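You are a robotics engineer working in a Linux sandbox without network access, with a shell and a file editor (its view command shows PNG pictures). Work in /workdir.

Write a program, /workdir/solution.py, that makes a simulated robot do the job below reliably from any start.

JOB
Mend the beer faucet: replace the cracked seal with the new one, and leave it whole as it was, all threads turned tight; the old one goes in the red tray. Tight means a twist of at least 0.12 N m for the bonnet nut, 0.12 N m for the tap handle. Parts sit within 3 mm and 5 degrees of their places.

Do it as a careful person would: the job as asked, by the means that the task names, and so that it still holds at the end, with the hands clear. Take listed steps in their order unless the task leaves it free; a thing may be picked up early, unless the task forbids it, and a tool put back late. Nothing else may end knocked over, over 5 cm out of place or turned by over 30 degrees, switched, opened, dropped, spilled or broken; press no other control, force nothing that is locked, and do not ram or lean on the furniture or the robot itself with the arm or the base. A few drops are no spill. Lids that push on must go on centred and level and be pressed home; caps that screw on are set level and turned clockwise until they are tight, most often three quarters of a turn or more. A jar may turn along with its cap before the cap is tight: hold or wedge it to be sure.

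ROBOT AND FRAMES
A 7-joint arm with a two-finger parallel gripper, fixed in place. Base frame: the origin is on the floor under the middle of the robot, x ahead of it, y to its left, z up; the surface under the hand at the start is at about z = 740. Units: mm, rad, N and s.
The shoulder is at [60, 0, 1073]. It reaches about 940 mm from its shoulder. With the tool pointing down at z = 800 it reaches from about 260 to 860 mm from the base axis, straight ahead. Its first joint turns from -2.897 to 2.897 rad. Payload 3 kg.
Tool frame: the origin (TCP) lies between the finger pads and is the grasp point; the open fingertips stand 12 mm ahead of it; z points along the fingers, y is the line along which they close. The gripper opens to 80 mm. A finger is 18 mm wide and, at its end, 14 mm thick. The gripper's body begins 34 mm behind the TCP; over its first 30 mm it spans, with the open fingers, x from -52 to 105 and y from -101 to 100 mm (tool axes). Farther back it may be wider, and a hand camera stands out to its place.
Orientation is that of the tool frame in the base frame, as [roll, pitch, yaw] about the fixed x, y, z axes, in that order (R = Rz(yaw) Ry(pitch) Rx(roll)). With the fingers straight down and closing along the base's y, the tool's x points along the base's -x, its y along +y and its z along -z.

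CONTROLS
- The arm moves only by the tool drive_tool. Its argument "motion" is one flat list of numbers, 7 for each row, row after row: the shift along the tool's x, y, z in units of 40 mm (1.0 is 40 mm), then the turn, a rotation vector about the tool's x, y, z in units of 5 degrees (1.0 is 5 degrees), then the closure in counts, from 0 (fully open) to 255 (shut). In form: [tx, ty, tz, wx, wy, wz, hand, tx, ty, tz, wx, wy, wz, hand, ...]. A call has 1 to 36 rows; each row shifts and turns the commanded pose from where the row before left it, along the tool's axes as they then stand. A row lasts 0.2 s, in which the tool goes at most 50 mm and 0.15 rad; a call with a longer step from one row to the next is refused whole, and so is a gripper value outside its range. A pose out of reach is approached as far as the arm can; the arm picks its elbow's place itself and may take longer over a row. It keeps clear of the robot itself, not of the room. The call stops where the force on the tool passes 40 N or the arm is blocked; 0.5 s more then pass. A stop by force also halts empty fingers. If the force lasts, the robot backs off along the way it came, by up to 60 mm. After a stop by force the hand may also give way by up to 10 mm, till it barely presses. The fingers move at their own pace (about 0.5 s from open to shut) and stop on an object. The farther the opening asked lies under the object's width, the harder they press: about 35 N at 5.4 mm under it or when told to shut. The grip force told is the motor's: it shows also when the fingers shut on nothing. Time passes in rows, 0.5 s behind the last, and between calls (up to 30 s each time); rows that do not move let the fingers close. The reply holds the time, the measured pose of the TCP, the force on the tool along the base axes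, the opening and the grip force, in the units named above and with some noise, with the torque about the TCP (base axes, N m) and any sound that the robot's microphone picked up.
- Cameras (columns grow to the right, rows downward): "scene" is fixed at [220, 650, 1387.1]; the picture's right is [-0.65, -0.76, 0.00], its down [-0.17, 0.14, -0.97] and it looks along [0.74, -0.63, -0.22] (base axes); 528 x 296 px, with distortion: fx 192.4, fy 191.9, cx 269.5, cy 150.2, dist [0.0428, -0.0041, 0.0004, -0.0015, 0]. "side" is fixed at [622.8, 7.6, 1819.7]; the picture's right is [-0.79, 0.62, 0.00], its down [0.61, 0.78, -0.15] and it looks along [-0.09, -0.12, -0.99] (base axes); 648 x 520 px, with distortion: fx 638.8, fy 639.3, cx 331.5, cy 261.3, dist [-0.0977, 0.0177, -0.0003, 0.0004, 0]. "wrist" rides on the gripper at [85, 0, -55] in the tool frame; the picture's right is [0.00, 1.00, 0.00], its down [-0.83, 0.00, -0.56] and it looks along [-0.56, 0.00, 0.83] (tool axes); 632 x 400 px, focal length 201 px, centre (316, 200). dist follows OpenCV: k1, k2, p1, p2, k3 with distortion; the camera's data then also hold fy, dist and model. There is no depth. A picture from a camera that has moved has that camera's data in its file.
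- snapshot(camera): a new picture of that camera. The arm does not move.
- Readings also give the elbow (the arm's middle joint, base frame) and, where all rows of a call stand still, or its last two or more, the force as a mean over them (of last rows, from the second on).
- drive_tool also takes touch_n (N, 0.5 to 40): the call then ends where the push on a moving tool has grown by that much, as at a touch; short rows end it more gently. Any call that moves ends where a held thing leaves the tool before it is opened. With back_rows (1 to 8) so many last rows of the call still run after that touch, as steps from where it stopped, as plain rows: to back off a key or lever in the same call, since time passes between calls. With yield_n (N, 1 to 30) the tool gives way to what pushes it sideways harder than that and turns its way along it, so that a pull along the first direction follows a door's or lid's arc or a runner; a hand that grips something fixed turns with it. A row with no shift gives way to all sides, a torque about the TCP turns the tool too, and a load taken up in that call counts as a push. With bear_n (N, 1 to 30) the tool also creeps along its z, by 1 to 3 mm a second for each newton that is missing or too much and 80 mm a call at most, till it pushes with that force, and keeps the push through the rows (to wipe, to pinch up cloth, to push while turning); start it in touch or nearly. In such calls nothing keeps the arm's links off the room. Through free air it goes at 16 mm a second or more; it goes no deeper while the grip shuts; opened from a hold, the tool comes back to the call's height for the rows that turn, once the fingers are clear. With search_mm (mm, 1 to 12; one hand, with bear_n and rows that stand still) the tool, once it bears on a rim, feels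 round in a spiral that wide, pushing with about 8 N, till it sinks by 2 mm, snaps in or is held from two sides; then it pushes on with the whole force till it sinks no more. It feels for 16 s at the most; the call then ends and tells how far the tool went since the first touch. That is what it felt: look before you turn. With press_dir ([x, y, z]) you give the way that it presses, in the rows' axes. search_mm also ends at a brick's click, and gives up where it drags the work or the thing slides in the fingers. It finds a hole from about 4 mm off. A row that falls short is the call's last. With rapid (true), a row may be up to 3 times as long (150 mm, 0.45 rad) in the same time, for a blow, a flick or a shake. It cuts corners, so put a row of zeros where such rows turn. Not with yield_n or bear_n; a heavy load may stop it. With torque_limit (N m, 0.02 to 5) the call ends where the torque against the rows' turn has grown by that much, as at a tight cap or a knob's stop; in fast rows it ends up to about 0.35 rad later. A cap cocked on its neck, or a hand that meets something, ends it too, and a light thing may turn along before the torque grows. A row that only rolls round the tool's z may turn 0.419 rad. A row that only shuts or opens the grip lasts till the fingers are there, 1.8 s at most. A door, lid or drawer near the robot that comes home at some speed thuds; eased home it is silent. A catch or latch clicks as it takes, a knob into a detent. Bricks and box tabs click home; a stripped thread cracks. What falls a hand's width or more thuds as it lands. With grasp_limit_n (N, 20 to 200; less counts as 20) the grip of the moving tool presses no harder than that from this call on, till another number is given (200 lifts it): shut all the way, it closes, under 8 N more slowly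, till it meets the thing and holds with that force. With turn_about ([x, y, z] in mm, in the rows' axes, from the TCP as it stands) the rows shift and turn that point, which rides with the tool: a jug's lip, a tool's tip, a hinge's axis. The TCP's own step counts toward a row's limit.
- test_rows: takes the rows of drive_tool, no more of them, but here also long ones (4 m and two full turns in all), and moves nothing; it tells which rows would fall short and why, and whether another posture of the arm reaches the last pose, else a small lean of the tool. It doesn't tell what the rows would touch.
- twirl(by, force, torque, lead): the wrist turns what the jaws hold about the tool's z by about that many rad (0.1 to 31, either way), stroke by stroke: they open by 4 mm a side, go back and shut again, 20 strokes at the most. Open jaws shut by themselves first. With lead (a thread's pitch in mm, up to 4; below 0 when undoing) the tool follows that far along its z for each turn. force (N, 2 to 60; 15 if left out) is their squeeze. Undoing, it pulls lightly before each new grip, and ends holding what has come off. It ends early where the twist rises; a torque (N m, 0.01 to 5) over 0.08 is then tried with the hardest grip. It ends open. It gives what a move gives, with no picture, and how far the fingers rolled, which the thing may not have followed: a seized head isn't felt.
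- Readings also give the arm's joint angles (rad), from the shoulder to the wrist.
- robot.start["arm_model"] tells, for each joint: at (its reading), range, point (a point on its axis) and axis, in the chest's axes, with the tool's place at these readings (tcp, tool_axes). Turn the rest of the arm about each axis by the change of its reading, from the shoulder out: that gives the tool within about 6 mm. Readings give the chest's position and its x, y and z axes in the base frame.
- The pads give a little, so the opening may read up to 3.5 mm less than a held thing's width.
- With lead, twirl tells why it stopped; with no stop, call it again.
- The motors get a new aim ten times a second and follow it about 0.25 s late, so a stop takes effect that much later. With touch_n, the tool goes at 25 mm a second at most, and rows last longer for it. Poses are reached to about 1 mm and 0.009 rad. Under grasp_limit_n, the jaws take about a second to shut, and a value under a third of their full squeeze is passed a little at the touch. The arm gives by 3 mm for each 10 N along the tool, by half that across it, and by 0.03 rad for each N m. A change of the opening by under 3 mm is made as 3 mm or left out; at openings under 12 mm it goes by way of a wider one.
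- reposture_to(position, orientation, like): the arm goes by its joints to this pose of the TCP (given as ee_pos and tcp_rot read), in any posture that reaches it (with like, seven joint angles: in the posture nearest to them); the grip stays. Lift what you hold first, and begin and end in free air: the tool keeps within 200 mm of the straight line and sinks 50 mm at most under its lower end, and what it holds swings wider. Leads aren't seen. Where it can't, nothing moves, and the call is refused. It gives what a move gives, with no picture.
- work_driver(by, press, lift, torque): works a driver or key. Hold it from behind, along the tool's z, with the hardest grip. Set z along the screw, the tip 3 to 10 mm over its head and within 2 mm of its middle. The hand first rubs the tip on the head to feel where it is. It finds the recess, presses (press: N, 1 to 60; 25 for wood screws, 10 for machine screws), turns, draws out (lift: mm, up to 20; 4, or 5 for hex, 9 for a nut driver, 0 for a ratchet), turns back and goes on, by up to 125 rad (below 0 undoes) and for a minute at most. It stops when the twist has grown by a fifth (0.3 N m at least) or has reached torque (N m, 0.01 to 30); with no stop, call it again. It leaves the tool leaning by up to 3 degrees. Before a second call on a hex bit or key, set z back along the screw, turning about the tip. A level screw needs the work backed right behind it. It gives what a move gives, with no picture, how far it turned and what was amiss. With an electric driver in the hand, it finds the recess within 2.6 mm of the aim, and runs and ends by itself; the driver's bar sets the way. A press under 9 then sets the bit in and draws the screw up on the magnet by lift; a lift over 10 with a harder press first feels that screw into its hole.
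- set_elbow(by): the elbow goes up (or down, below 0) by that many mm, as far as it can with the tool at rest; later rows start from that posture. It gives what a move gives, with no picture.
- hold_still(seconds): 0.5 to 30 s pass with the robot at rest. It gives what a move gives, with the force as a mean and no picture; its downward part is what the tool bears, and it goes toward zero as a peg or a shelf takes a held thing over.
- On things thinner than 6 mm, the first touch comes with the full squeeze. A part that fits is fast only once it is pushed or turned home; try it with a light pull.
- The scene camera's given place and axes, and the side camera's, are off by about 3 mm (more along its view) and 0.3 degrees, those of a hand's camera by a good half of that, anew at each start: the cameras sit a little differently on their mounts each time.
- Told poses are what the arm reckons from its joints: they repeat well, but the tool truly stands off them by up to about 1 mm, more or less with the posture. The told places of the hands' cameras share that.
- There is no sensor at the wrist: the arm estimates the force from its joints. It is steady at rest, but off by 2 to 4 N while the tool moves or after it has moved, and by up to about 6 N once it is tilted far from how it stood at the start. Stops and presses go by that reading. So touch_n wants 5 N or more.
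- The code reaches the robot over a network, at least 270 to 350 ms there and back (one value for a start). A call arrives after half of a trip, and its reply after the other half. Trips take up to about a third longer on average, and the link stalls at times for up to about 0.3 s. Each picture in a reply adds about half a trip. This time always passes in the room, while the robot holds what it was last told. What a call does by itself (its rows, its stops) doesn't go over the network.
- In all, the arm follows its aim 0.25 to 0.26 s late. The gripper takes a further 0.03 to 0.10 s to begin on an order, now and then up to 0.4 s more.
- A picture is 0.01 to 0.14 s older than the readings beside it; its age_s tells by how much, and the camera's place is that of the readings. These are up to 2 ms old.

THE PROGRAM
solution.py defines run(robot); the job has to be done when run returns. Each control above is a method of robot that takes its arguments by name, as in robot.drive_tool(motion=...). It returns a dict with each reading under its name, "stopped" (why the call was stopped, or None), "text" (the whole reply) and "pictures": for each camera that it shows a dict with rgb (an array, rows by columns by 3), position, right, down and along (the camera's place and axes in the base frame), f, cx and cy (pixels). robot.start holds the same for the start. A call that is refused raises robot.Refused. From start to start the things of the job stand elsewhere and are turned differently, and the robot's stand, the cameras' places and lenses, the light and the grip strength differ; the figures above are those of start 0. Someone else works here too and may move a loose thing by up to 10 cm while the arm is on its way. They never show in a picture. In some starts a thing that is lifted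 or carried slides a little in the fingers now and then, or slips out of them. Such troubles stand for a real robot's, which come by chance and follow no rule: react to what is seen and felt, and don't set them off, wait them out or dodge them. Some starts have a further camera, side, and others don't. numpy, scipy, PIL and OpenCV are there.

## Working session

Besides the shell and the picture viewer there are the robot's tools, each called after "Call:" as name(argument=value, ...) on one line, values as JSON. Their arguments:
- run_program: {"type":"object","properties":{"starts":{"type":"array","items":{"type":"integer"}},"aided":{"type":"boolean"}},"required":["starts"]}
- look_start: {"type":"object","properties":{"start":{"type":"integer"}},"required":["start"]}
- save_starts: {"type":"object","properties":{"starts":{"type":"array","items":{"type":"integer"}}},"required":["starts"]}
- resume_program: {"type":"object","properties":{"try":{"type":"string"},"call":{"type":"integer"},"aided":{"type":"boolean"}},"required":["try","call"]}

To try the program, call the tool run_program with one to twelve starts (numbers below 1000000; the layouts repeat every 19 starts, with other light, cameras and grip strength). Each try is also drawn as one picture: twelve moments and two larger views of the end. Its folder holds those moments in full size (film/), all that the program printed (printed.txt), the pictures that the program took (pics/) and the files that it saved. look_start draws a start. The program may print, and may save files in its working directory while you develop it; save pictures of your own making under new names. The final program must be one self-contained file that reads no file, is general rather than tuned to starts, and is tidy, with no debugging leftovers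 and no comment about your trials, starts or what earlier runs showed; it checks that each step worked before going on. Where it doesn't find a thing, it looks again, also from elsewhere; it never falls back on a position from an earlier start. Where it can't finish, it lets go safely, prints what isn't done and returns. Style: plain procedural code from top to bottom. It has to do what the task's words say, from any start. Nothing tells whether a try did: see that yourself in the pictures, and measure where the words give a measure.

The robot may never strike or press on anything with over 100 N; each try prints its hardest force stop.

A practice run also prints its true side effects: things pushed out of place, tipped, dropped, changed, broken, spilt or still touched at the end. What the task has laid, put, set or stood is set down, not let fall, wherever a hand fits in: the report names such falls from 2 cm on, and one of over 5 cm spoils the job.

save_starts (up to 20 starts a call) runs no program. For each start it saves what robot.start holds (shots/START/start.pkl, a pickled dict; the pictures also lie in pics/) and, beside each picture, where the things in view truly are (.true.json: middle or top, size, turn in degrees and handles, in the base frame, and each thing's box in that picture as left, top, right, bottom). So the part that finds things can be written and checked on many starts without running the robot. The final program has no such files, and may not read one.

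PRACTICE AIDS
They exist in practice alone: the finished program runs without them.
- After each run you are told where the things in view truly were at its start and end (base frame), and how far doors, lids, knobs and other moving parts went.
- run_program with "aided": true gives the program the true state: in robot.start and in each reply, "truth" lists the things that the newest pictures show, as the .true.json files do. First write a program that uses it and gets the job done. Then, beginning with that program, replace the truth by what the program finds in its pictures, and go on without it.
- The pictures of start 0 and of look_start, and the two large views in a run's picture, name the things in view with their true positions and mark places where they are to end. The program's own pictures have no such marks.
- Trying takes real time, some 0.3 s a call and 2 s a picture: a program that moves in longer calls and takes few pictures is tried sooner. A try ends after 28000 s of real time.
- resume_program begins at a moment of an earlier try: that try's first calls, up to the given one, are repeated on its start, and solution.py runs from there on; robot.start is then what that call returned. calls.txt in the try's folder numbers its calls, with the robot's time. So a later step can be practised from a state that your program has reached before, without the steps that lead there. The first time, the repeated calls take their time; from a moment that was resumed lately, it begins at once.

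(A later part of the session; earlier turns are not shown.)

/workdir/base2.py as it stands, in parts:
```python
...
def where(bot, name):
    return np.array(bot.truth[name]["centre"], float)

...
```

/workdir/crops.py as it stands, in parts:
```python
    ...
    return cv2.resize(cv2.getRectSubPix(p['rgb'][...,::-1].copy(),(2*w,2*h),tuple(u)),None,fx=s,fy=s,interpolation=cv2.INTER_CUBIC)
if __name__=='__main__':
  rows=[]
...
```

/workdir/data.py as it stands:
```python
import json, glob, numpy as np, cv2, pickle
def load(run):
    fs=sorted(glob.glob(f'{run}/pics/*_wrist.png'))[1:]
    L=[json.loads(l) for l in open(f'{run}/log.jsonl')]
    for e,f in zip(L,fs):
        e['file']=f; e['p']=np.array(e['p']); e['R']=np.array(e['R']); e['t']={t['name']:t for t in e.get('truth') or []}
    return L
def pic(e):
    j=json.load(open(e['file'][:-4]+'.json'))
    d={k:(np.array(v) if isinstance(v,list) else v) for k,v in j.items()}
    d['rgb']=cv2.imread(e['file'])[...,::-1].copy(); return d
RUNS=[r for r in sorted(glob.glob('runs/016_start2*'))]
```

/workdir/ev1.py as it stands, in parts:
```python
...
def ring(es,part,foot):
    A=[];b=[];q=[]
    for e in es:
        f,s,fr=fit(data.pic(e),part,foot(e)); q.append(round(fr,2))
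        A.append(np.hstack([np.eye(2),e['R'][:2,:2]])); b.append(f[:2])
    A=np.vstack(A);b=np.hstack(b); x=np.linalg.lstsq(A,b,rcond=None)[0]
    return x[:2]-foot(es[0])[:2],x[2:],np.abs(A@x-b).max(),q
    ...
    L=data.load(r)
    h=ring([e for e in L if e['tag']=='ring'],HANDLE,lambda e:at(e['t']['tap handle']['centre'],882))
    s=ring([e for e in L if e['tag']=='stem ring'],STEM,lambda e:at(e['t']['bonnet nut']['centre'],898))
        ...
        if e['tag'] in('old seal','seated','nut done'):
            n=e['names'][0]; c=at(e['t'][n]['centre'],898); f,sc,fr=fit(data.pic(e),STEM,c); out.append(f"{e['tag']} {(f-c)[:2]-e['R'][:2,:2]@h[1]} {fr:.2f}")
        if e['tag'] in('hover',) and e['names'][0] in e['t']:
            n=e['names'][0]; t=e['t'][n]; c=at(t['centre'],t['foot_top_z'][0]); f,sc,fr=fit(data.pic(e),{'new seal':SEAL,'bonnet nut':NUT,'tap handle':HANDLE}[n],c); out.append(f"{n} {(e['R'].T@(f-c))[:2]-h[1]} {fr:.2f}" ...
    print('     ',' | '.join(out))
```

View /workdir/v/a.png

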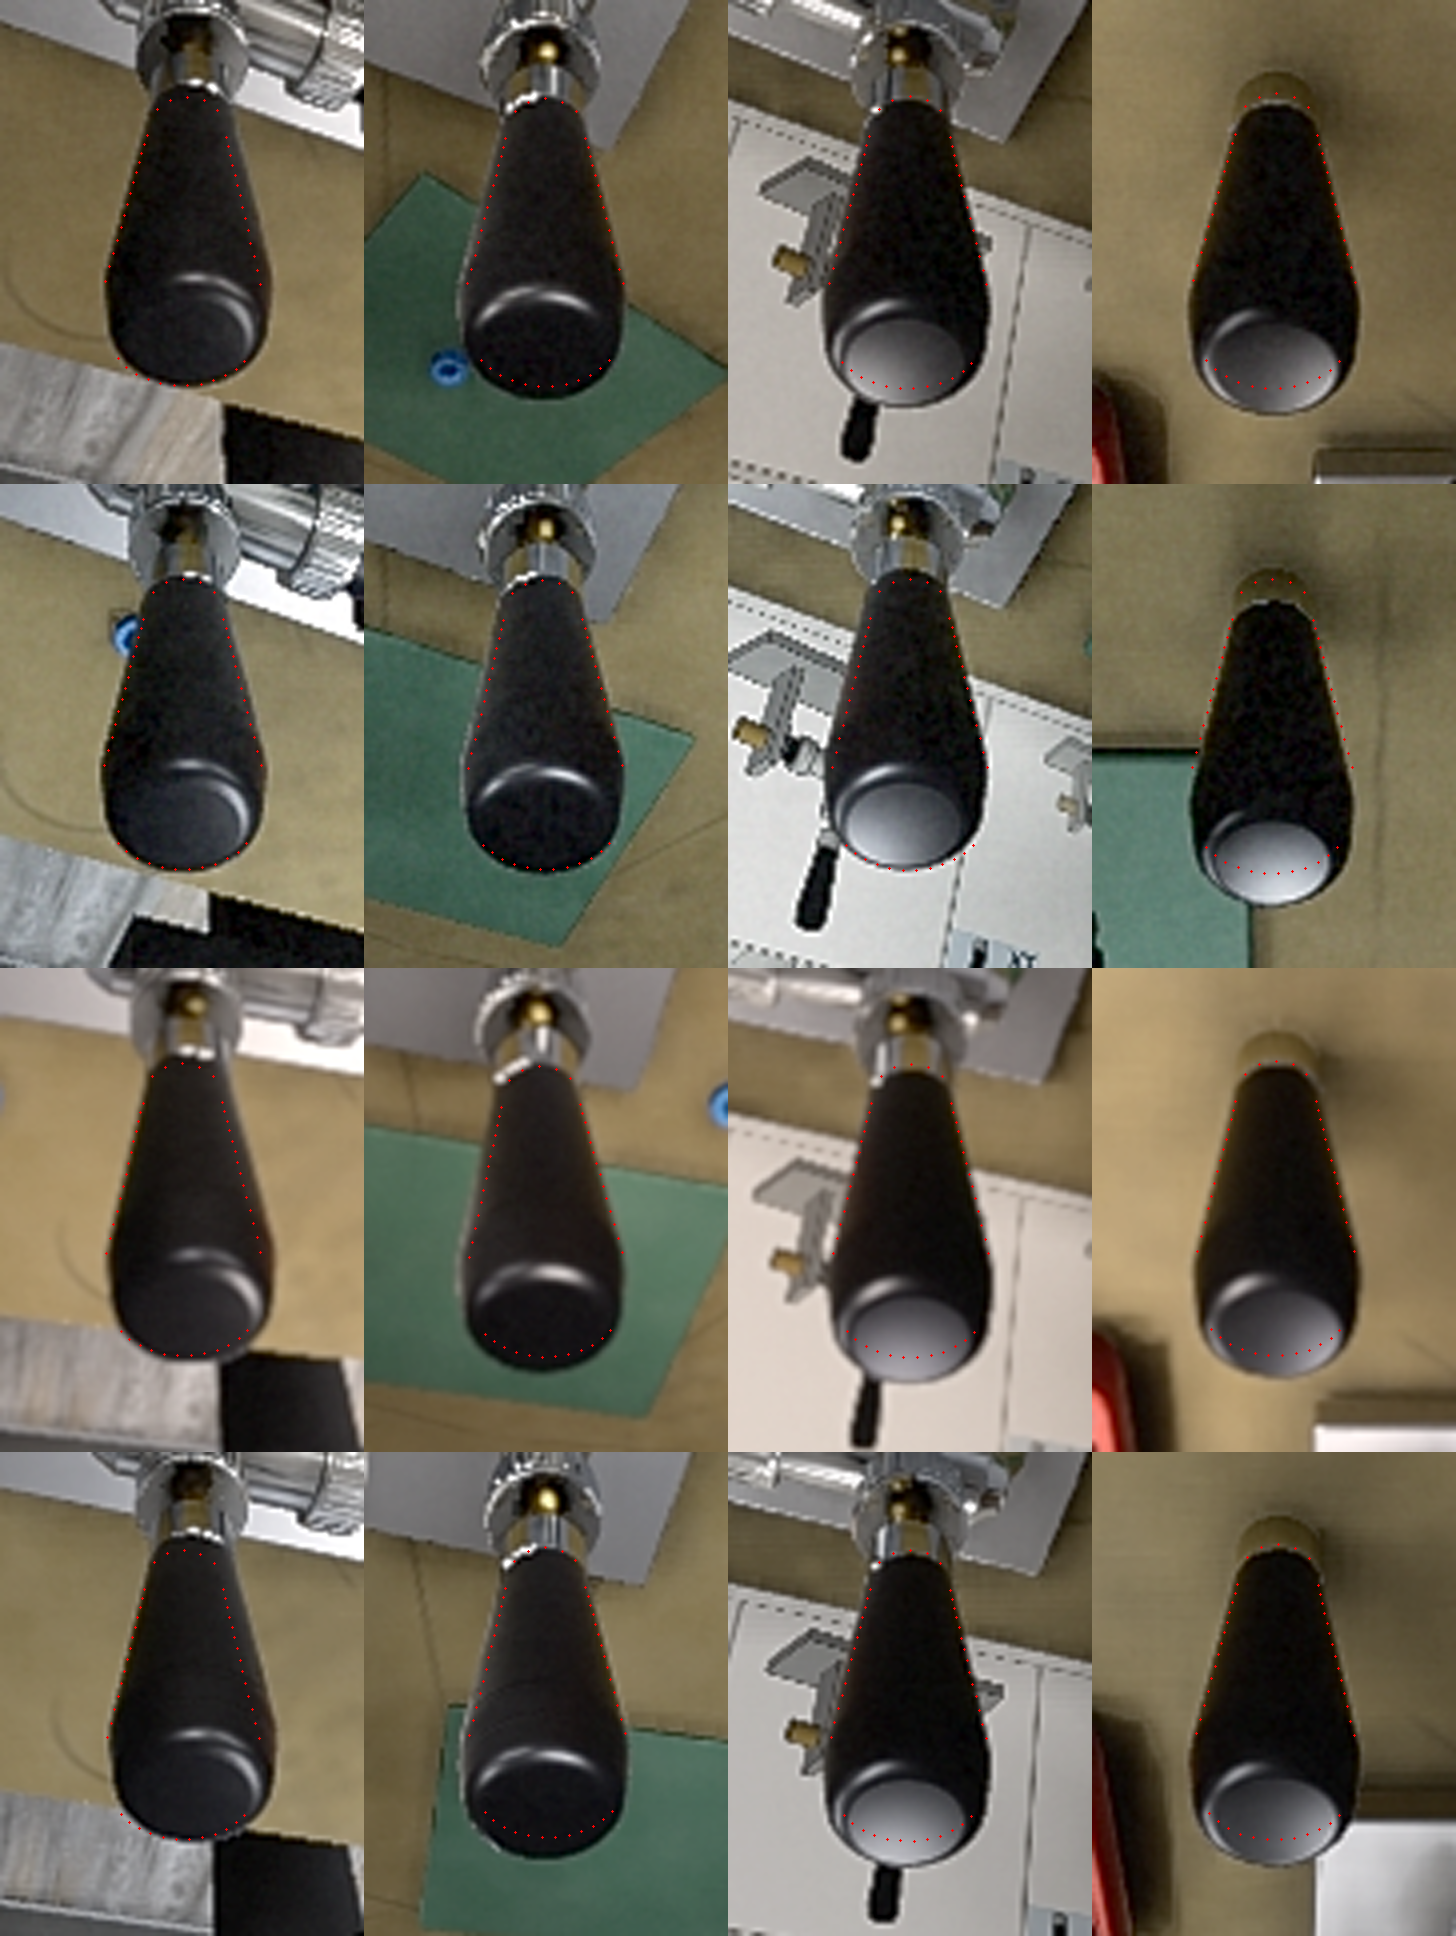

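```bash
cd /workdir; cat > vis.py <<'E'
import numpy as np, cv2
from scipy.ndimage import map_coordinates, gaussian_filter1d
UP=np.array([0,0,1.0])
def at(p,z): return np.array([p[0],p[1],z],float)
def project(view, points):
    d = (points - view["position"]) @ np.array([view["right"], view["down"], view["along"]]).T
    depth = np.where(d[..., 2:] > 1.0, d[..., 2:], 1e-6)
    return view["f"] * d[..., :2] / depth + [view["cx"] - 0.5, view["cy"] - 0.5]
def read(layer, uv, order=1):
    return map_coordinates(layer, [uv[..., 1], uv[..., 0]], order=order, output=float)
def grid(c, reach, step):
    t = np.arange(-reach, reach + step/2, step)
    return c + np.stack(np.meshgrid(t, t, [0.0]), -1).reshape(-1, 3)
def outline(view, part, foot):
    turn = np.linspace(0, 2*np.pi, 60, endpoint=False)
    ring = np.stack([np.cos(turn), np.sin(turn), 0*turn], 1)
    points, normals = [], []
    for sign, profile in part["shapes"]:
        cloud = np.vstack([h*UP + r*ring for h, r in profile])
        uv = project(view, foot + cloud)
        hull = cv2.convexHull(uv.astype(np.float32), returnPoints=False).ravel()
        hull = np.append(hull, hull[0])
        edge = np.diff(uv[hull], axis=0)
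        way = np.append(0, np.cumsum(np.linalg.norm(edge, axis=1)))
        s = np.arange(0.1, way[-1], 2.0)
        k = np.searchsorted(way, s) - 1
        points.append(np.stack([np.interp(s, way, c) for c in cloud[hull].T], 1))
        normals.append(sign * edge[k, ::-1] * [1, -1] / np.diff(way)[k, None])
    points, normals = np.vstack(points), np.vstack(normals)
    keep = points[:, 2] > part.get("above", -99)
    return points[keep], normals[keep]
def contrast(layer, uv, normals, gap):
    return read(layer, uv - gap*normals) - read(layer, uv + gap*normals)
def fit(view, part, foot, reach=8.0, full=False):
    layer = view["rgb"].astype(np.float32) @ np.array(part["tint"], np.float32)
    points, normals = outline(view, part, foot)
    feet = grid(foot, reach, 0.8)
    d = contrast(layer, project(view, feet[:, None] + points), normals, 2.0)
    found = feet[(d/np.sqrt(np.abs(d)+4)).mean(1).argmax()].copy()
    for span in (3.0, 2.5, 2.0, 2.0):
        points, normals = outline(view, part, found)
        uv = project(view, found + points)
        t = np.arange(-span, span + 0.01, 0.1)
        d = contrast(layer, uv + t[:, None, None]*normals, normals, 0.8)
        peak = d.max(0)
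        w = np.maximum(d - 0.6*peak, 0) + 1e-9
        miss = t @ w / w.sum(0)
        good = (peak > 5) & (np.abs(t[d.argmax(0)]) < span - 0.15)
        J = np.stack([((project(view, found + points + e) - uv)*normals).sum(1) for e in np.eye(3)], 1)
        x = np.zeros(3)
        for _ in range(8):
            w = good * np.minimum(peak/25, 1) / (1 + ((miss - J@x)/0.5)**2)
            x = np.linalg.solve((J.T*w)@J + np.diag([0.01, 0.01, 0.1]), (J.T*w)@miss + [0,0,0.1*(foot[2]-found[2])])
        found = found + x
    res = miss - J@x
    q = np.mean(good & (np.abs(res) < 0.8))
    key = found + part["key"]*UP - view["position"]
    out = at(view["position"] + key*(foot[2] + part["key"] - view["position"][2])/key[2], foot[2])
    if full: return found, points, normals, res, good
    return out, found[2]-foot[2], q
HANDLE = dict(tint=(-.33,-.33,-.33), key=82, shapes=[(1,[(14,8.5),(66,13),(78,12),(82,9)])])
STEM = dict(tint=(.5,.5,-1), key=0, above=-24, shapes=[(1,[(-25,4),(-0.7,4),(0,3.3)])])
NUT = dict(tint=(.2,.3,.5), key=21, shapes=[(1,[(21,13)]),(-1,[(21,4.6)])])
SEAL = dict(tint=(-1,0,1), key=8, shapes=[(1,[(0.5,9),(7.5,9)])])
E
cat > ov.py <<'E'
import data, numpy as np, cv2, sys
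from vis import *
def overlay(p,part,foot,w=45,h=60,s=4):
    found,P,n,res,good=fit(p,part,foot,full=True)
    uv=project(p,found+P); c=np.round((uv.min(0)+uv.max(0))/2)
    im=cv2.getRectSubPix(p['rgb'][...,::-1].copy(),(2*w+1,2*h+1),tuple(c))
    im=(255*(im/255.)**0.7).astype(np.uint8)
    im=cv2.resize(im,None,fx=s,fy=s,interpolation=cv2.INTER_CUBIC)
    for q,g,r in zip(uv,good,res): cv2.circle(im,tuple(np.round((q-c+[w,h]+.5)*s-.5).astype(int)),1,(0,255,0) if g and abs(r)<.8 else (0,0,255),-1)
    cv2.putText(im,'%.1f'%(found[2]-foot[2]),(3,14),0,0.5,(0,255,255),1)
    return im
if __name__=='__main__':
  rows=[]
  for r in [data.RUNS[i] for i in (0,1,4)]:
    L=data.load(r); ims=[]
    for e in L:
        if e['tag']=='ring' or e['tag']=='hover' and e['names']==['tap handle']:
            t=e['t']['tap handle']; ims.append(overlay(data.pic(e),HANDLE,at(t['centre'],t['foot_top_z'][0])))
    rows.append(np.hstack(ims[:4]))
  cv2.imwrite('v/a.png',np.vstack(rows))
E
python3 ov.py; sed -i 's/q.append(round(fr,2))/q.append(f"{s:.1f}:{fr:.2f}")/; s/{fr:.2f}")$/{sc:.1f}:{fr:.2f}")/' ev1.py; sed -i 's/q.append(f"{s:.1f}:{sc:.1f}:{fr:.2f}")/q.append(f"{s:.1f}:{fr:.2f}")/' ev1.py; python3 ev1.py
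```

```text
200 handle [0.9 0.1] e [ 0.9 -1.9] res 0.23 ['2.8:0.99', '2.1:0.97', '3.2:0.93'] | stem [ 1.1 -0.8] e [ 1.9 -2. ] res 0.16 ['-0.2:0.48', '-1.9:0.79', '-1.6:0.73']
      old seal [ 0.8 -1.2] 0.2:0.79 | new seal [ 1.7 -0.6] 1.5:0.86 | seated [ 2.1 -3.3] -1.0:0.97 | bonnet nut [ 1.6 -0.6] 6.9:0.89 | nut done [5.9 5. ] -0.2:0.53 | tap handle [-0.1 -0.2] 3.5:0.96
201 handle [-0.7 -0.1] e [-0.  1.] res 0.21 ['0.8:0.88', '0.4:0.95', '1.4:0.96'] | stem [-0.6 -0.3] e [1.  1.1] res 0.16 ['-0.3:0.73', '-0.4:0.79', '-1.3:0.94']
      old seal [-1.9 -0.2] 0.4:0.97 | new seal [1.6 0.1] 0.9:0.91 | seated [-1.3 -0.4] -0.3:0.91 | bonnet nut [1.4 0.1] 5.2:0.96 | nut done [ 5.4 -1.9] -1.9:0.45 | tap handle [ 0.8 -0.2] 1.5:0.97
202 handle [ 0.9 -0.1] e [-1.5 -0.7] res 0.16 ['3.9:0.93', '3.3:0.91', '4.2:0.94'] | stem [ 1.5 -0.1] e [-0.3 -0.6] res 0.19 ['-0.7:0.67', '-0.2:0.91', '-1.3:0.70']
      old seal [-0.3 -0.2] -0.8:0.76 | new seal [-0.1 -0.4] 4.2:0.91 | seated [ 0.2 -0.3] -0.8:0.73 | bonnet nut [ 0.4 -0.3] 9.1:0.93 | nut done [ 2.6 -1.6] -1.3:0.85 | tap handle [7.9 5.1] 0.9:0.09
203 handle [0.4 0.8] e [-1.2  0.4] res 0.19 ['2.4:0.94', '1.0:0.94', '2.2:0.94'] | stem [0.5 1.1] e [0.1 0.3] res 0.11 ['-0.5:0.67', '-0.5:0.94', '-1.6:0.69']
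      old seal [-0.9  1.5] 0.1:0.97 | new seal [0.5 0.6] 1.6:0.93 | seated [-1.5  0.5] -1.1:0.58 | bonnet nut [1.3 1.2] 5.3:0.91 | nut done [ 6.5 -3.8] -2.5:0.52 | tap handle [8.8 3. ] 0.2:0.20
204 handle [-0.6  0.4] e [-4.1  0.8] res 0.24 ['4.2:0.94', '3.3:0.95', '4.4:0.93'] | stem [0.8 2.5] e [-1.1  1.5] res 1.84 ['-1.2:0.55', '-0.2:0.91', '-0.6:0.76']
      old seal [-1.1 -0.8] -1.5:0.72 | new seal [ 1.2 -0.1] 4.8:0.93 | seated [ 0.  -1.7] -0.6:0.76 | bonnet nut [ 1.5 -0.1] 8.6:0.87 | nut done [-0.7 -1.2] -0.1:0.85 | tap handle [ 0.4 -0.1] 4.1:0.95
205 handle [ 0.2 -0.1] e [-2.7 -0.5] res 0.36 ['1.3:0.98', '-0.0:0.97', '1.2:0.94'] | stem [0.3 0. ] e [-1.7 -0.6] res 0.27 ['-0.1:0.67', '-0.5:0.97', '-1.2:1.00']
      old seal [-0.2  0.2] -0.3:0.97 | new seal [ 0.4 -0.4] 0.9:0.95 | seated [-0.4 -0.7] 0.3:0.94 | bonnet nut [0.9 0.1] 5.2:0.99 | nut done [ 0.  -1.3] -1.8:1.00 | tap handle [-0.6  0.3] 1.7:0.98
206 handle [ 0.7 -0.7] e [-1.5  0.1] res 0.06 ['2.1:0.95', '1.1:0.96', '2.1:0.87'] | stem [ 1.  -0.8] e [-0.3  0.1] res 0.17 ['-0.5:0.64', '-1.9:0.73', '-0.4:0.94']
      old seal [-0.4 -0.8] 0.7:0.94 | new seal [ 0.7 -0.6] 1.0:0.86 | seated [-0.  -2.2] 1.5:0.87 | bonnet nut [0.4 0. ] 5.1:0.96 | nut done [8.1 1.5] -1.1:0.58 | tap handle [-0.3 -0.7] 2.1:0.98
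207 handle [0.3 0.5] e [-4.2 -0.2] res 0.26 ['5.1:0.94', '4.1:0.93', '5.2:0.92'] | stem [0.7 2.7] e [-1.2  0.3] res 1.95 ['-0.5:0.44', '-1.6:0.84', '0.7:0.94']
      old seal [-0.4 -0.1] 0.5:0.97 | new seal [1.7 0.2] 3.8:0.93 | seated [-0.4 -0.4] 0.2:0.82 | bonnet nut [1.4 0.7] 7.8:0.86 | nut done [-0.3 -0.6] 0.9:0.91 | tap handle [-0.1 -0.4] 4.9:0.92
208 handle [ 0.2 -0.4] e [-2.5 -1.2] res 0.24 ['3.4:0.96', '2.7:0.98', '3.5:0.96'] | stem [ 0.3 -0.4] e [-1.4 -1.3] res 0.16 ['-0.7:0.61', '0.3:1.00', '-0.8:0.88']
      old seal [-0.9 -1.4] -0.3:0.97 | new seal [ 0.2 -0.8] 3.1:0.84 | seated [-0.4 -0.3] 0.1:0.91 | bonnet nut [ 2.1 -0.2] 7.1:0.78 | bonnet nut [0.7 0.1] 7.2:0.99 | nut done [7.9 1.1] -1.0:0.50 | tap handle [ 0.4 -0.7] 3.5:0.94
209 handle [-0.1  0.2] e [1.7 0.5] res 0.38 ['-2.4:0.94', '-3.4:0.97', '-2.1:0.89'] | stem [0.2 0.5] e [2.6 0.6] res 0.57 ['-0.3:0.58', '-1.6:0.61', '-1.5:0.67']
      old seal [-0.6  0.6] -1.1:0.82 | new seal [ 0.6 -0.1] -0.1:0.84 | seated [-0.9 -0.2] -1.4:0.82 | bonnet nut [ 1.4 -0.2] 3.5:0.93 | nut done [ 3.7 -4.5] -1.2:0.47 | tap handle [-0.3  0.2] -2.0:0.86
210 handle [-0.2  0. ] e [-1.  -0.4] res 0.33 ['-0.0:0.96', '-0.9:0.96', '0.7:0.99'] | stem [0.6 0.3] e [ 0.3 -0.3] res 0.21 ['-0.3:0.59', '-1.6:0.84', '-1.4:0.58']
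      old seal [-0.8 -1. ] -1.2:0.61 | new seal [0.7 0.3] 1.5:0.91 | seated [ 0.3 -0.8] -0.3:0.64 | bonnet nut [1.1 0.2] 6.4:0.91 | nut done [1.2 0.6] -0.2:0.64 | tap handle [7.7 3.6] 1.4:0.22
```

View /workdir/v/a.png

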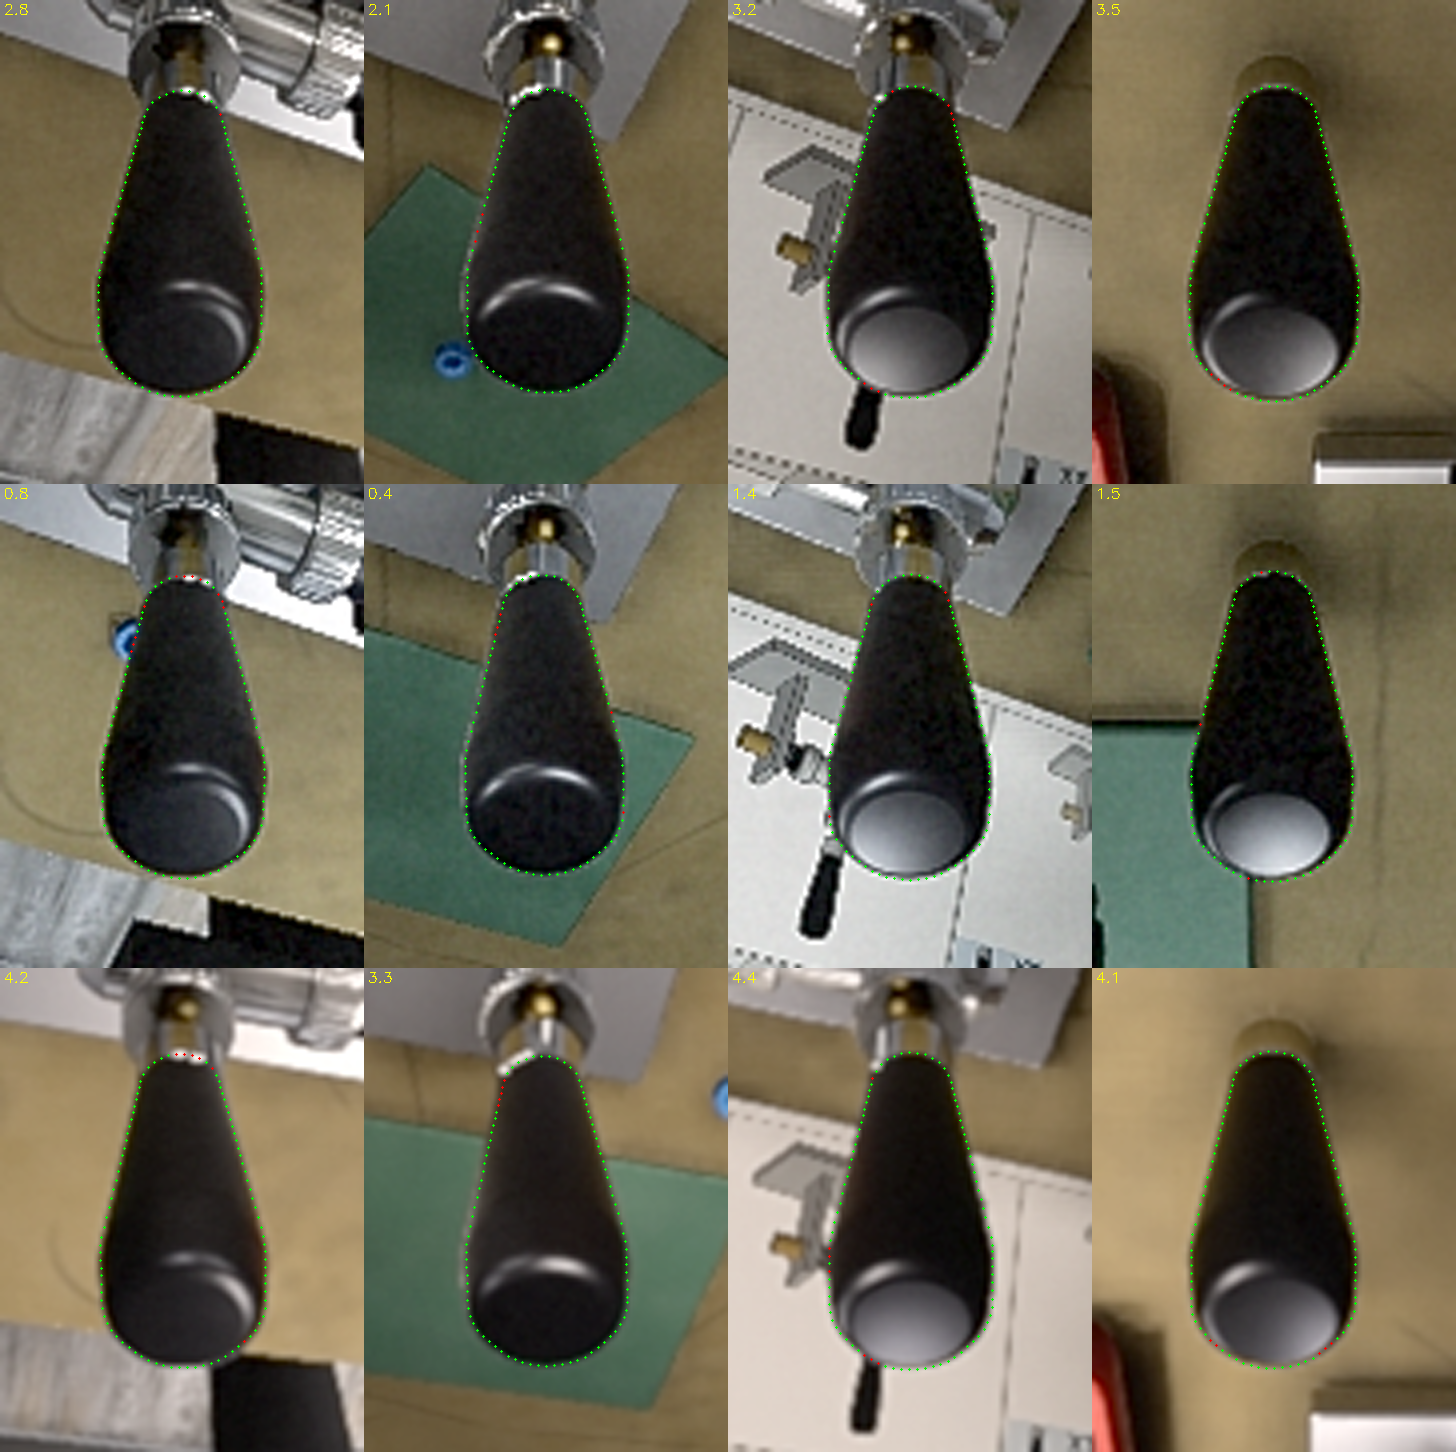

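```bash
cd /workdir; python3 - <<'E'
import json, numpy as np, glob
for i in range(19):
    t={x['name']:x for x in json.load(open(f'shots/{i}/pics/000_side.true.json'))['things']} if glob.glob(f'shots/{i}/pics/000_side.true.json') else None
    c=np.array(t['bonnet nut']['centre']); a=np.radians(t['bonnet nut']['yaw']+90); b=np.arctan2(c[1],c[0]-60)
    f=np.array([np.cos(a),np.sin(a),0]); l=np.array([-f[1],f[0],0]); sd=np.array(t['new seal']['centre'])-c; tr=np.array(t['red tray']['centre'])-c
    print(i,'b %.2f front-b %.2f r %.0f'%(b,(a-b+np.pi)%(2*np.pi)-np.pi,np.hypot(c[0]-60,c[1])),'seal',round(sd@f),round(sd@l),t['new seal']['centre'][2],'tray',round(tr@f),round(tr@l))
import data, cv2
from ov import *
rows=[]
for r in data.RUNS:
    L=data.load(r); ims=[]
    for e in L:
        if e['tag'] in ('stem ring','old seal','seated','nut done'):
            n=e['names'][0] if e['names'] else 'bonnet nut'
            ims.append(overlay(data.pic(e),STEM,at(e['t'][n]['centre'],898),18,30,4))
    rows.append(np.vstack(ims[:6]))
cv2.imwrite('v/a.png',np.hstack(rows))
E
```

```text
Traceback (most recent call last):
  File "<stdin>", line 5, in <module>
KeyError: 'red tray'
```

View /workdir/v/a.png

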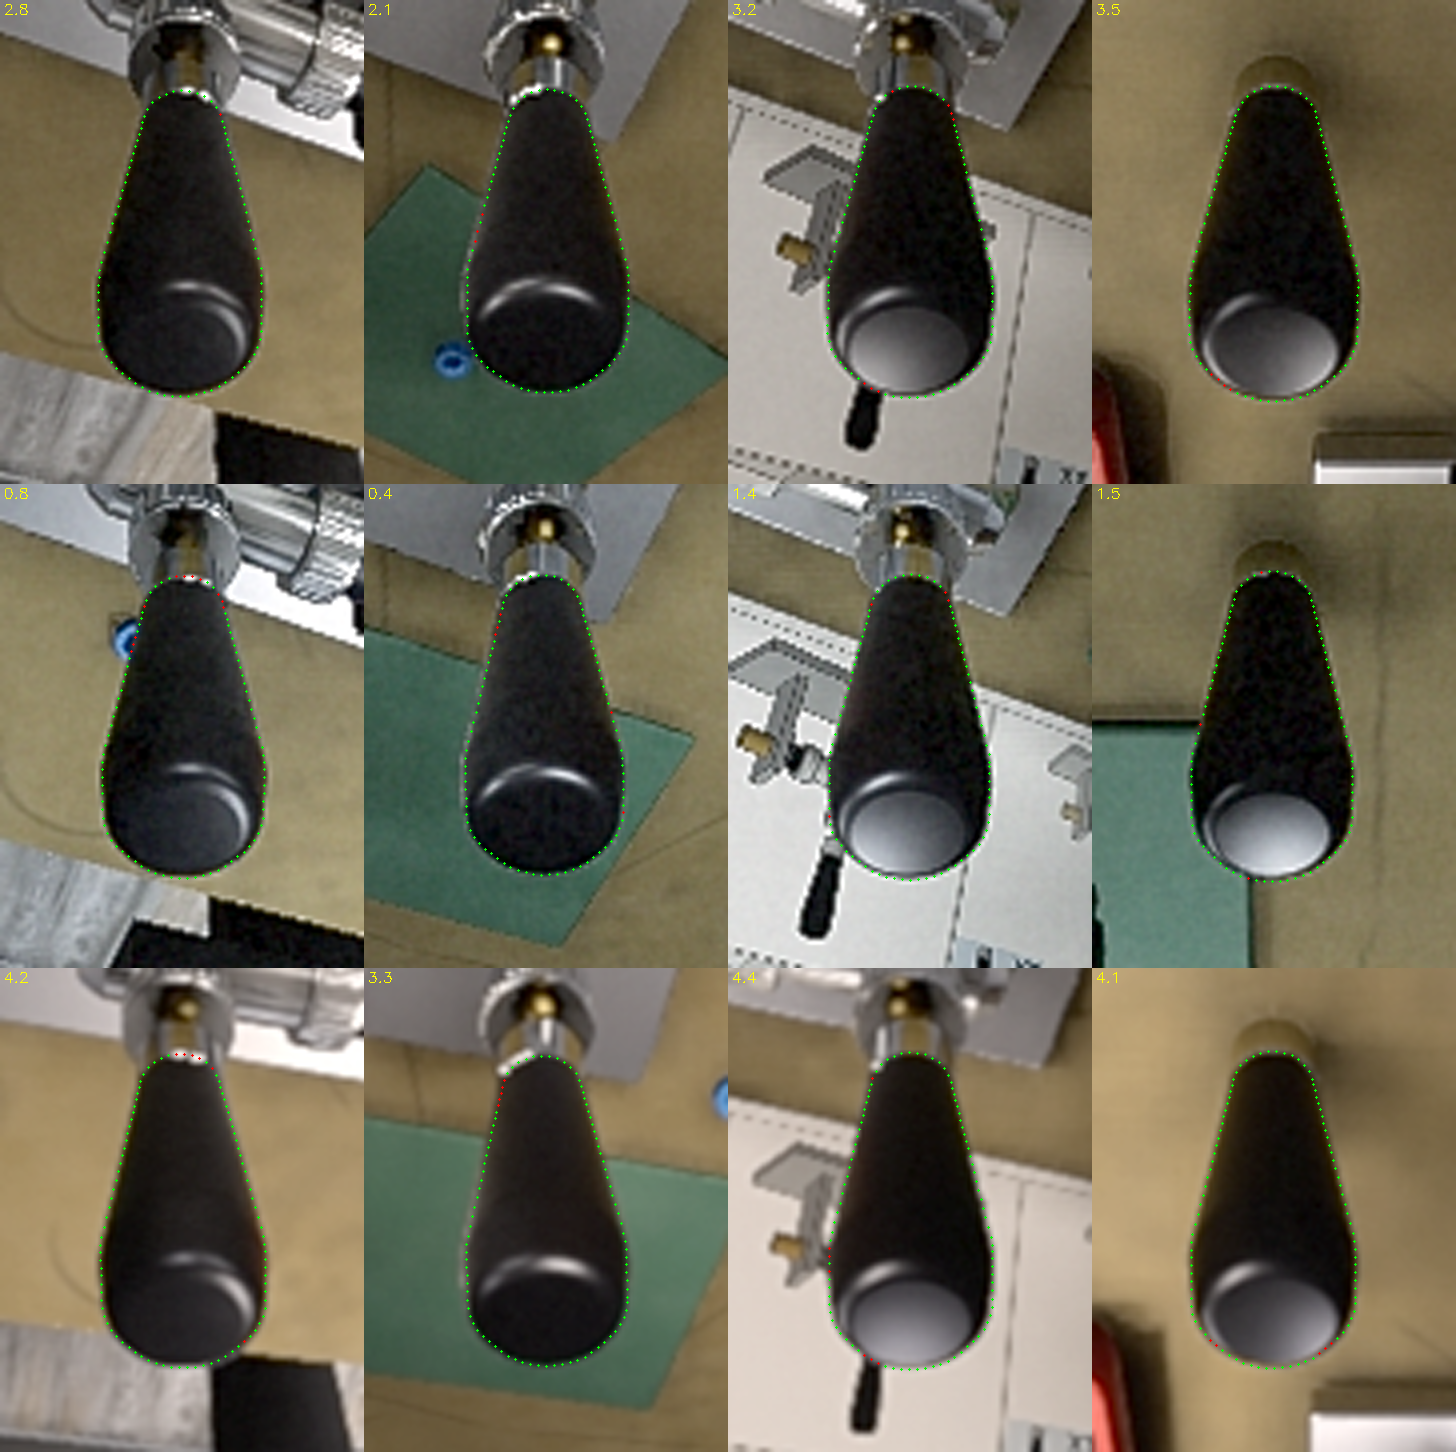

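```bash
cd /workdir; python3 - <<'E'
import json, numpy as np, glob
for i in range(19):
    t={x['name']:x for f in glob.glob(f'shots/{i}/pics/*.true.json')+glob.glob(f'shots/{100+(i-100)%19}/pics/*.true.json') for x in json.load(open(f))['things']}
    c=np.array(t['bonnet nut']['centre']); a=np.radians(t['bonnet nut']['yaw']+90); b=np.arctan2(c[1],c[0]-60)
    f=np.array([np.cos(a),np.sin(a),0]); l=np.array([-f[1],f[0],0]); sd=np.array(t['new seal']['centre'])-c; tr=np.array(t['faucet scrap']['top'])-c
    print(i,'b %.2f front-b %.2f r %.0f'%(b,(a-b+np.pi)%(2*np.pi)-np.pi,np.hypot(c[0]-60,c[1])),'seal',round(sd@f),round(sd@l),t['new seal']['centre'][2],'tray',round(tr@f),round(tr@l), 'r',round(np.hypot(*(tr+c-[60,0,0])[:2])))
import data, cv2
from ov import *
rows=[]
for r in data.RUNS:
    L=data.load(r); ims=[]
    for e in L:
        if e['tag'] in ('stem ring','old seal','seated','nut done'):
            n=e['names'][0] if e['names'] else 'bonnet nut'
            ims.append(overlay(data.pic(e),STEM,at(e['t'][n]['centre'],898),18,30,4))
    rows.append(np.vstack(ims[:6]))
cv2.imwrite('v/b.png',np.hstack(rows))
E
```

```text
0 b -0.23 front-b -0.55 r 603 seal -76 154 750.0 tray -40 -225 r 482
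1 b 1.32 front-b -0.53 r 595 seal -138 -25 744.0 tray -40 -225 r 479
2 b 1.28 front-b -0.49 r 639 seal -163 -49 744.0 tray -40 -226 r 528
3 b 1.39 front-b -0.60 r 622 seal -94 83 744.0 tray -40 -226 r 489
4 b 1.24 front-b -0.46 r 683 seal -130 34 744.0 tray -40 -225 r 578
5 b 0.56 front-b -0.56 r 584 seal -118 226 750.0 tray -40 -225 r 463
6 b 1.21 front-b -0.43 r 728 seal -175 110 744.0 tray -40 -224 r 627
7 b 1.31 front-b -0.52 r 706 seal 4 163 750.0 tray -40 -225 r 587
8 b 0.53 front-b -0.53 r 515 seal -115 19 744.0 tray -40 -225 r 407
9 b 1.15 front-b -0.36 r 709 seal -88 142 750.0 tray -40 -225 r 624
10 b 1.41 front-b -0.62 r 691 seal -39 218 750.0 tray -40 -225 r 552
11 b 0.61 front-b -0.61 r 542 seal -96 -15 744.0 tray -40 -225 r 414
12 b 0.61 front-b -0.61 r 542 seal -130 -92 744.0 tray -40 -225 r 414
13 b 0.45 front-b -0.45 r 604 seal -133 78 744.0 tray -40 -225 r 506
14 b 1.21 front-b -0.43 r 728 seal -105 72 744.0 tray -40 -224 r 627
15 b 0.63 front-b -0.63 r 612 seal -187 -108 744.0 tray -40 -225 r 475
16 b 0.64 front-b -0.64 r 682 seal -83 250 750.0 tray -40 -225 r 538
17 b 1.24 front-b -0.46 r 683 seal -169 172 750.0 tray -40 -225 r 578
18 b 0.68 front-b -0.68 r 572 seal -97 261 750.0 tray -40 -225 r 427
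```

View /workdir/v/b.png

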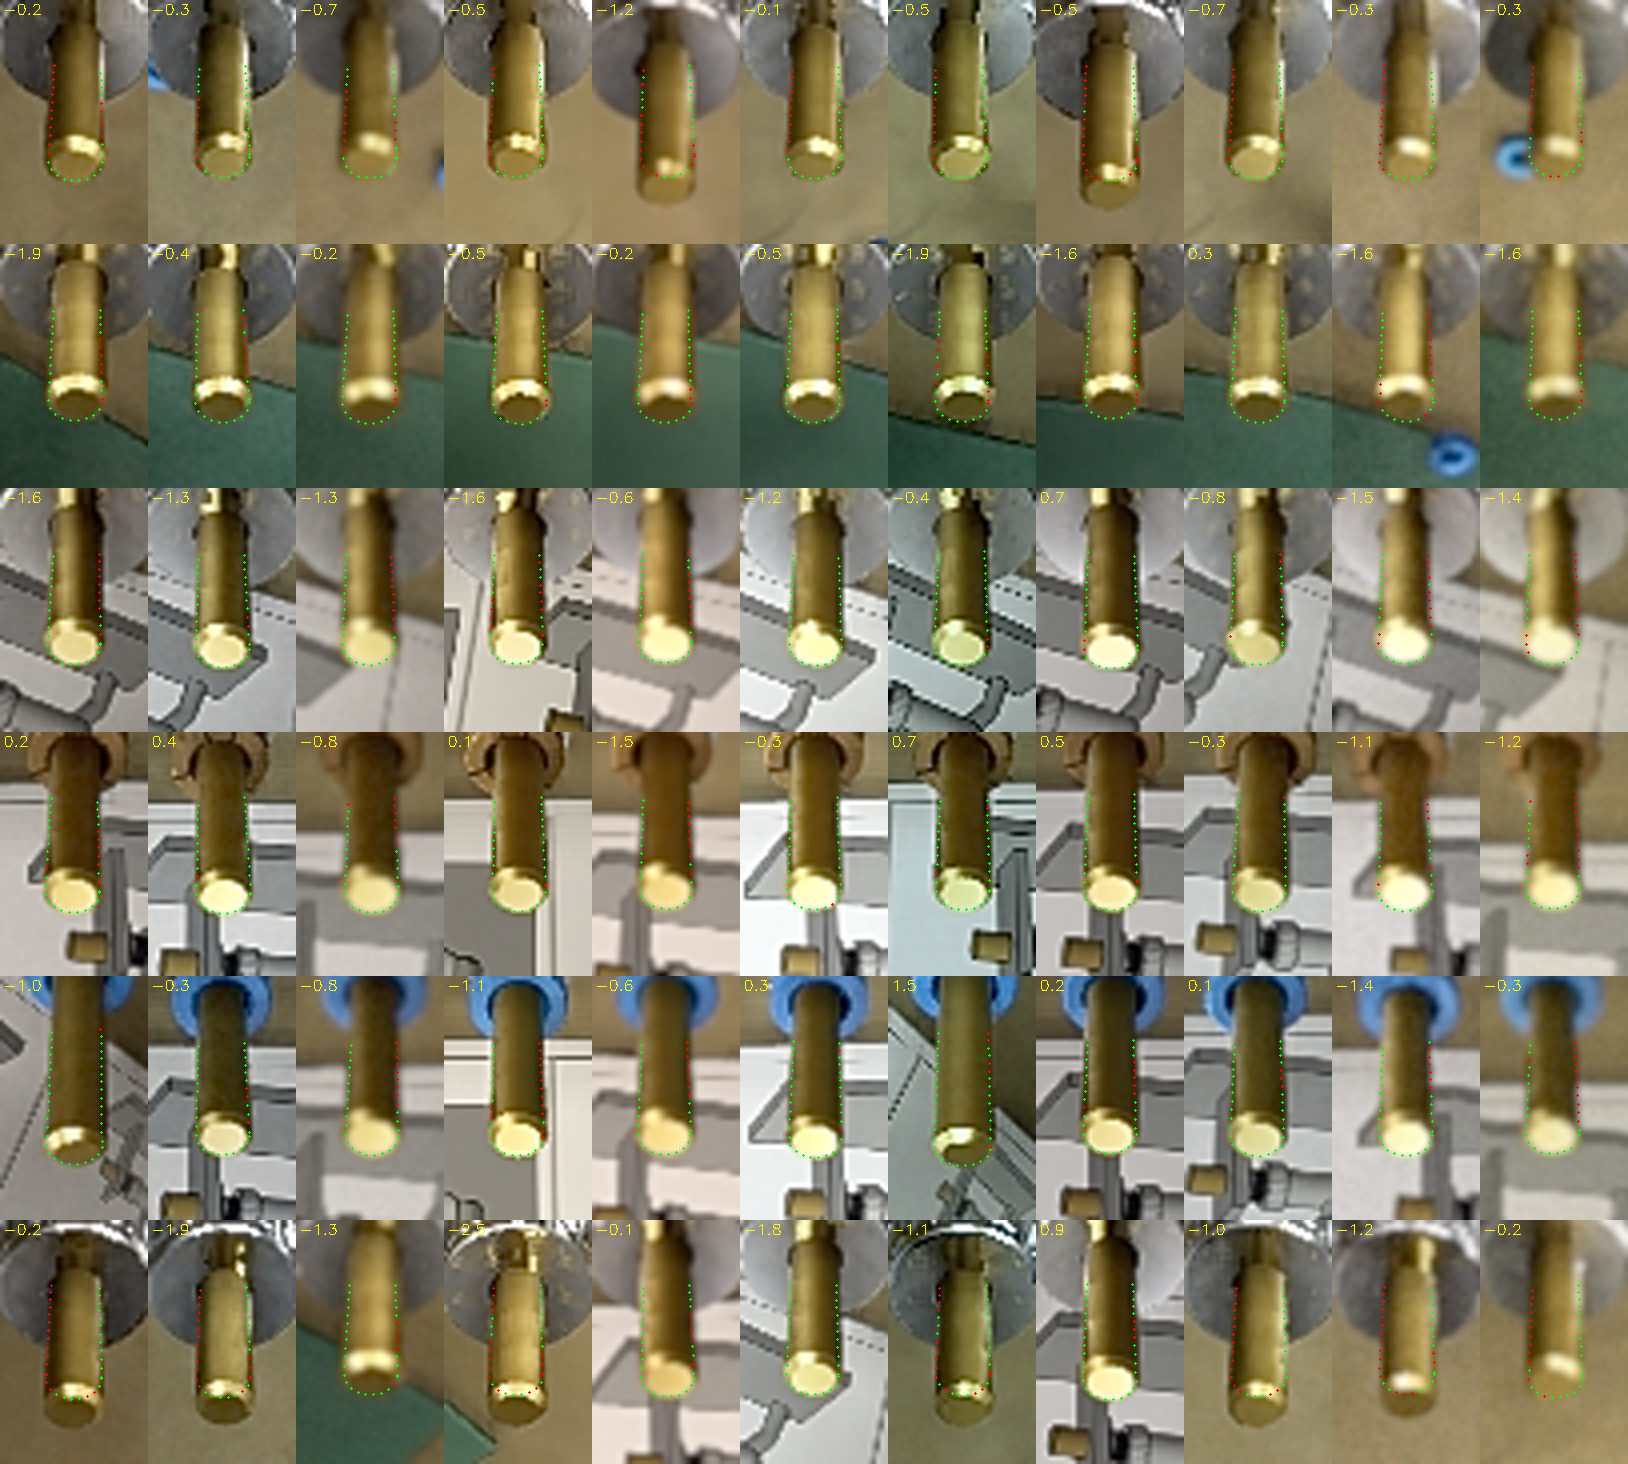

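```bash
cd /workdir; cat > col.py <<'E'
import data, numpy as np, cv2, glob, json, pickle
from vis import *
np.set_printoptions(precision=2,suppress=True,linewidth=200)
def hsv(c): return cv2.cvtColor(np.float32(c).reshape(-1,1,3)/255,cv2.COLOR_RGB2HSV).reshape(-1,3)
items=[]
for d in glob.glob('shots/*'):
    s=pickle.load(open(d+'/start.pkl','rb')); t={x['name']:x for f in glob.glob(d+'/pics/*.true.json') for x in json.load(open(f))['things']}
    if 'bonnet nut' in t: items.append((d,s['pictures']['wrist'],t['bonnet nut']))
for r in data.RUNS:
    L=data.load(r)
    for e in L:
        if e['tag'] in('first','survey','high','hover','set','above'): items.append((r+e['tag'],data.pic(e),L[2]['t']['bonnet nut']))
A=[];B=[];G=[]
for n,p,t in items:
    c=at(t['centre'],740); a=np.radians(t['yaw']+90); f=np.array([np.cos(a),np.sin(a),0]); l=np.array([-f[1],f[0],0])
    P=np.array([c+u*f+v*l for u in range(-220,-110,10) for v in range(-350,60,10)])
    uv=project(p,P); ok=(uv[:,0]>0)&(uv[:,0]<631)&(uv[:,1]>0)&(uv[:,1]<250)
    if ok.sum()<30: continue
    px=p['rgb'][uv[ok,1].astype(int),uv[ok,0].astype(int)]
    m=np.median(px,0); g=np.median(p['rgb'][378:].reshape(-1,3),0)
    A.append(hsv(m)[0]); B.append(hsv(m/g*g.mean())[0]); G.append(g)
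print(len(A)); q=[0,2,10,50,90,98,100]
print(np.percentile(A,q,axis=0).T); print(np.percentile(B,q,axis=0).T); print(np.percentile(G,q,axis=0).T)
E
python3 col.py
```

```text
217
[[36.   36.48 39.31 42.35 48.38 58.54 60.  ]
 [ 0.3   0.34  0.38  0.44  0.49  0.51  0.52]
 [ 0.35  0.37  0.41  0.51  0.59  0.64  0.65]]
[[39.89 40.47 41.14 42.52 45.91 58.78 88.98]
 [ 0.16  0.3   0.4   0.44  0.46  0.47  0.48]
 [ 0.31  0.38  0.41  0.5   0.58  0.64  0.65]]
[[ 56.    66.    72.6   96.   204.   221.68 232.  ]
 [ 55.    66.64  73.    95.   203.4  224.   235.  ]
 [ 52.    58.32  69.6   94.   206.4  231.36 242.  ]]
```

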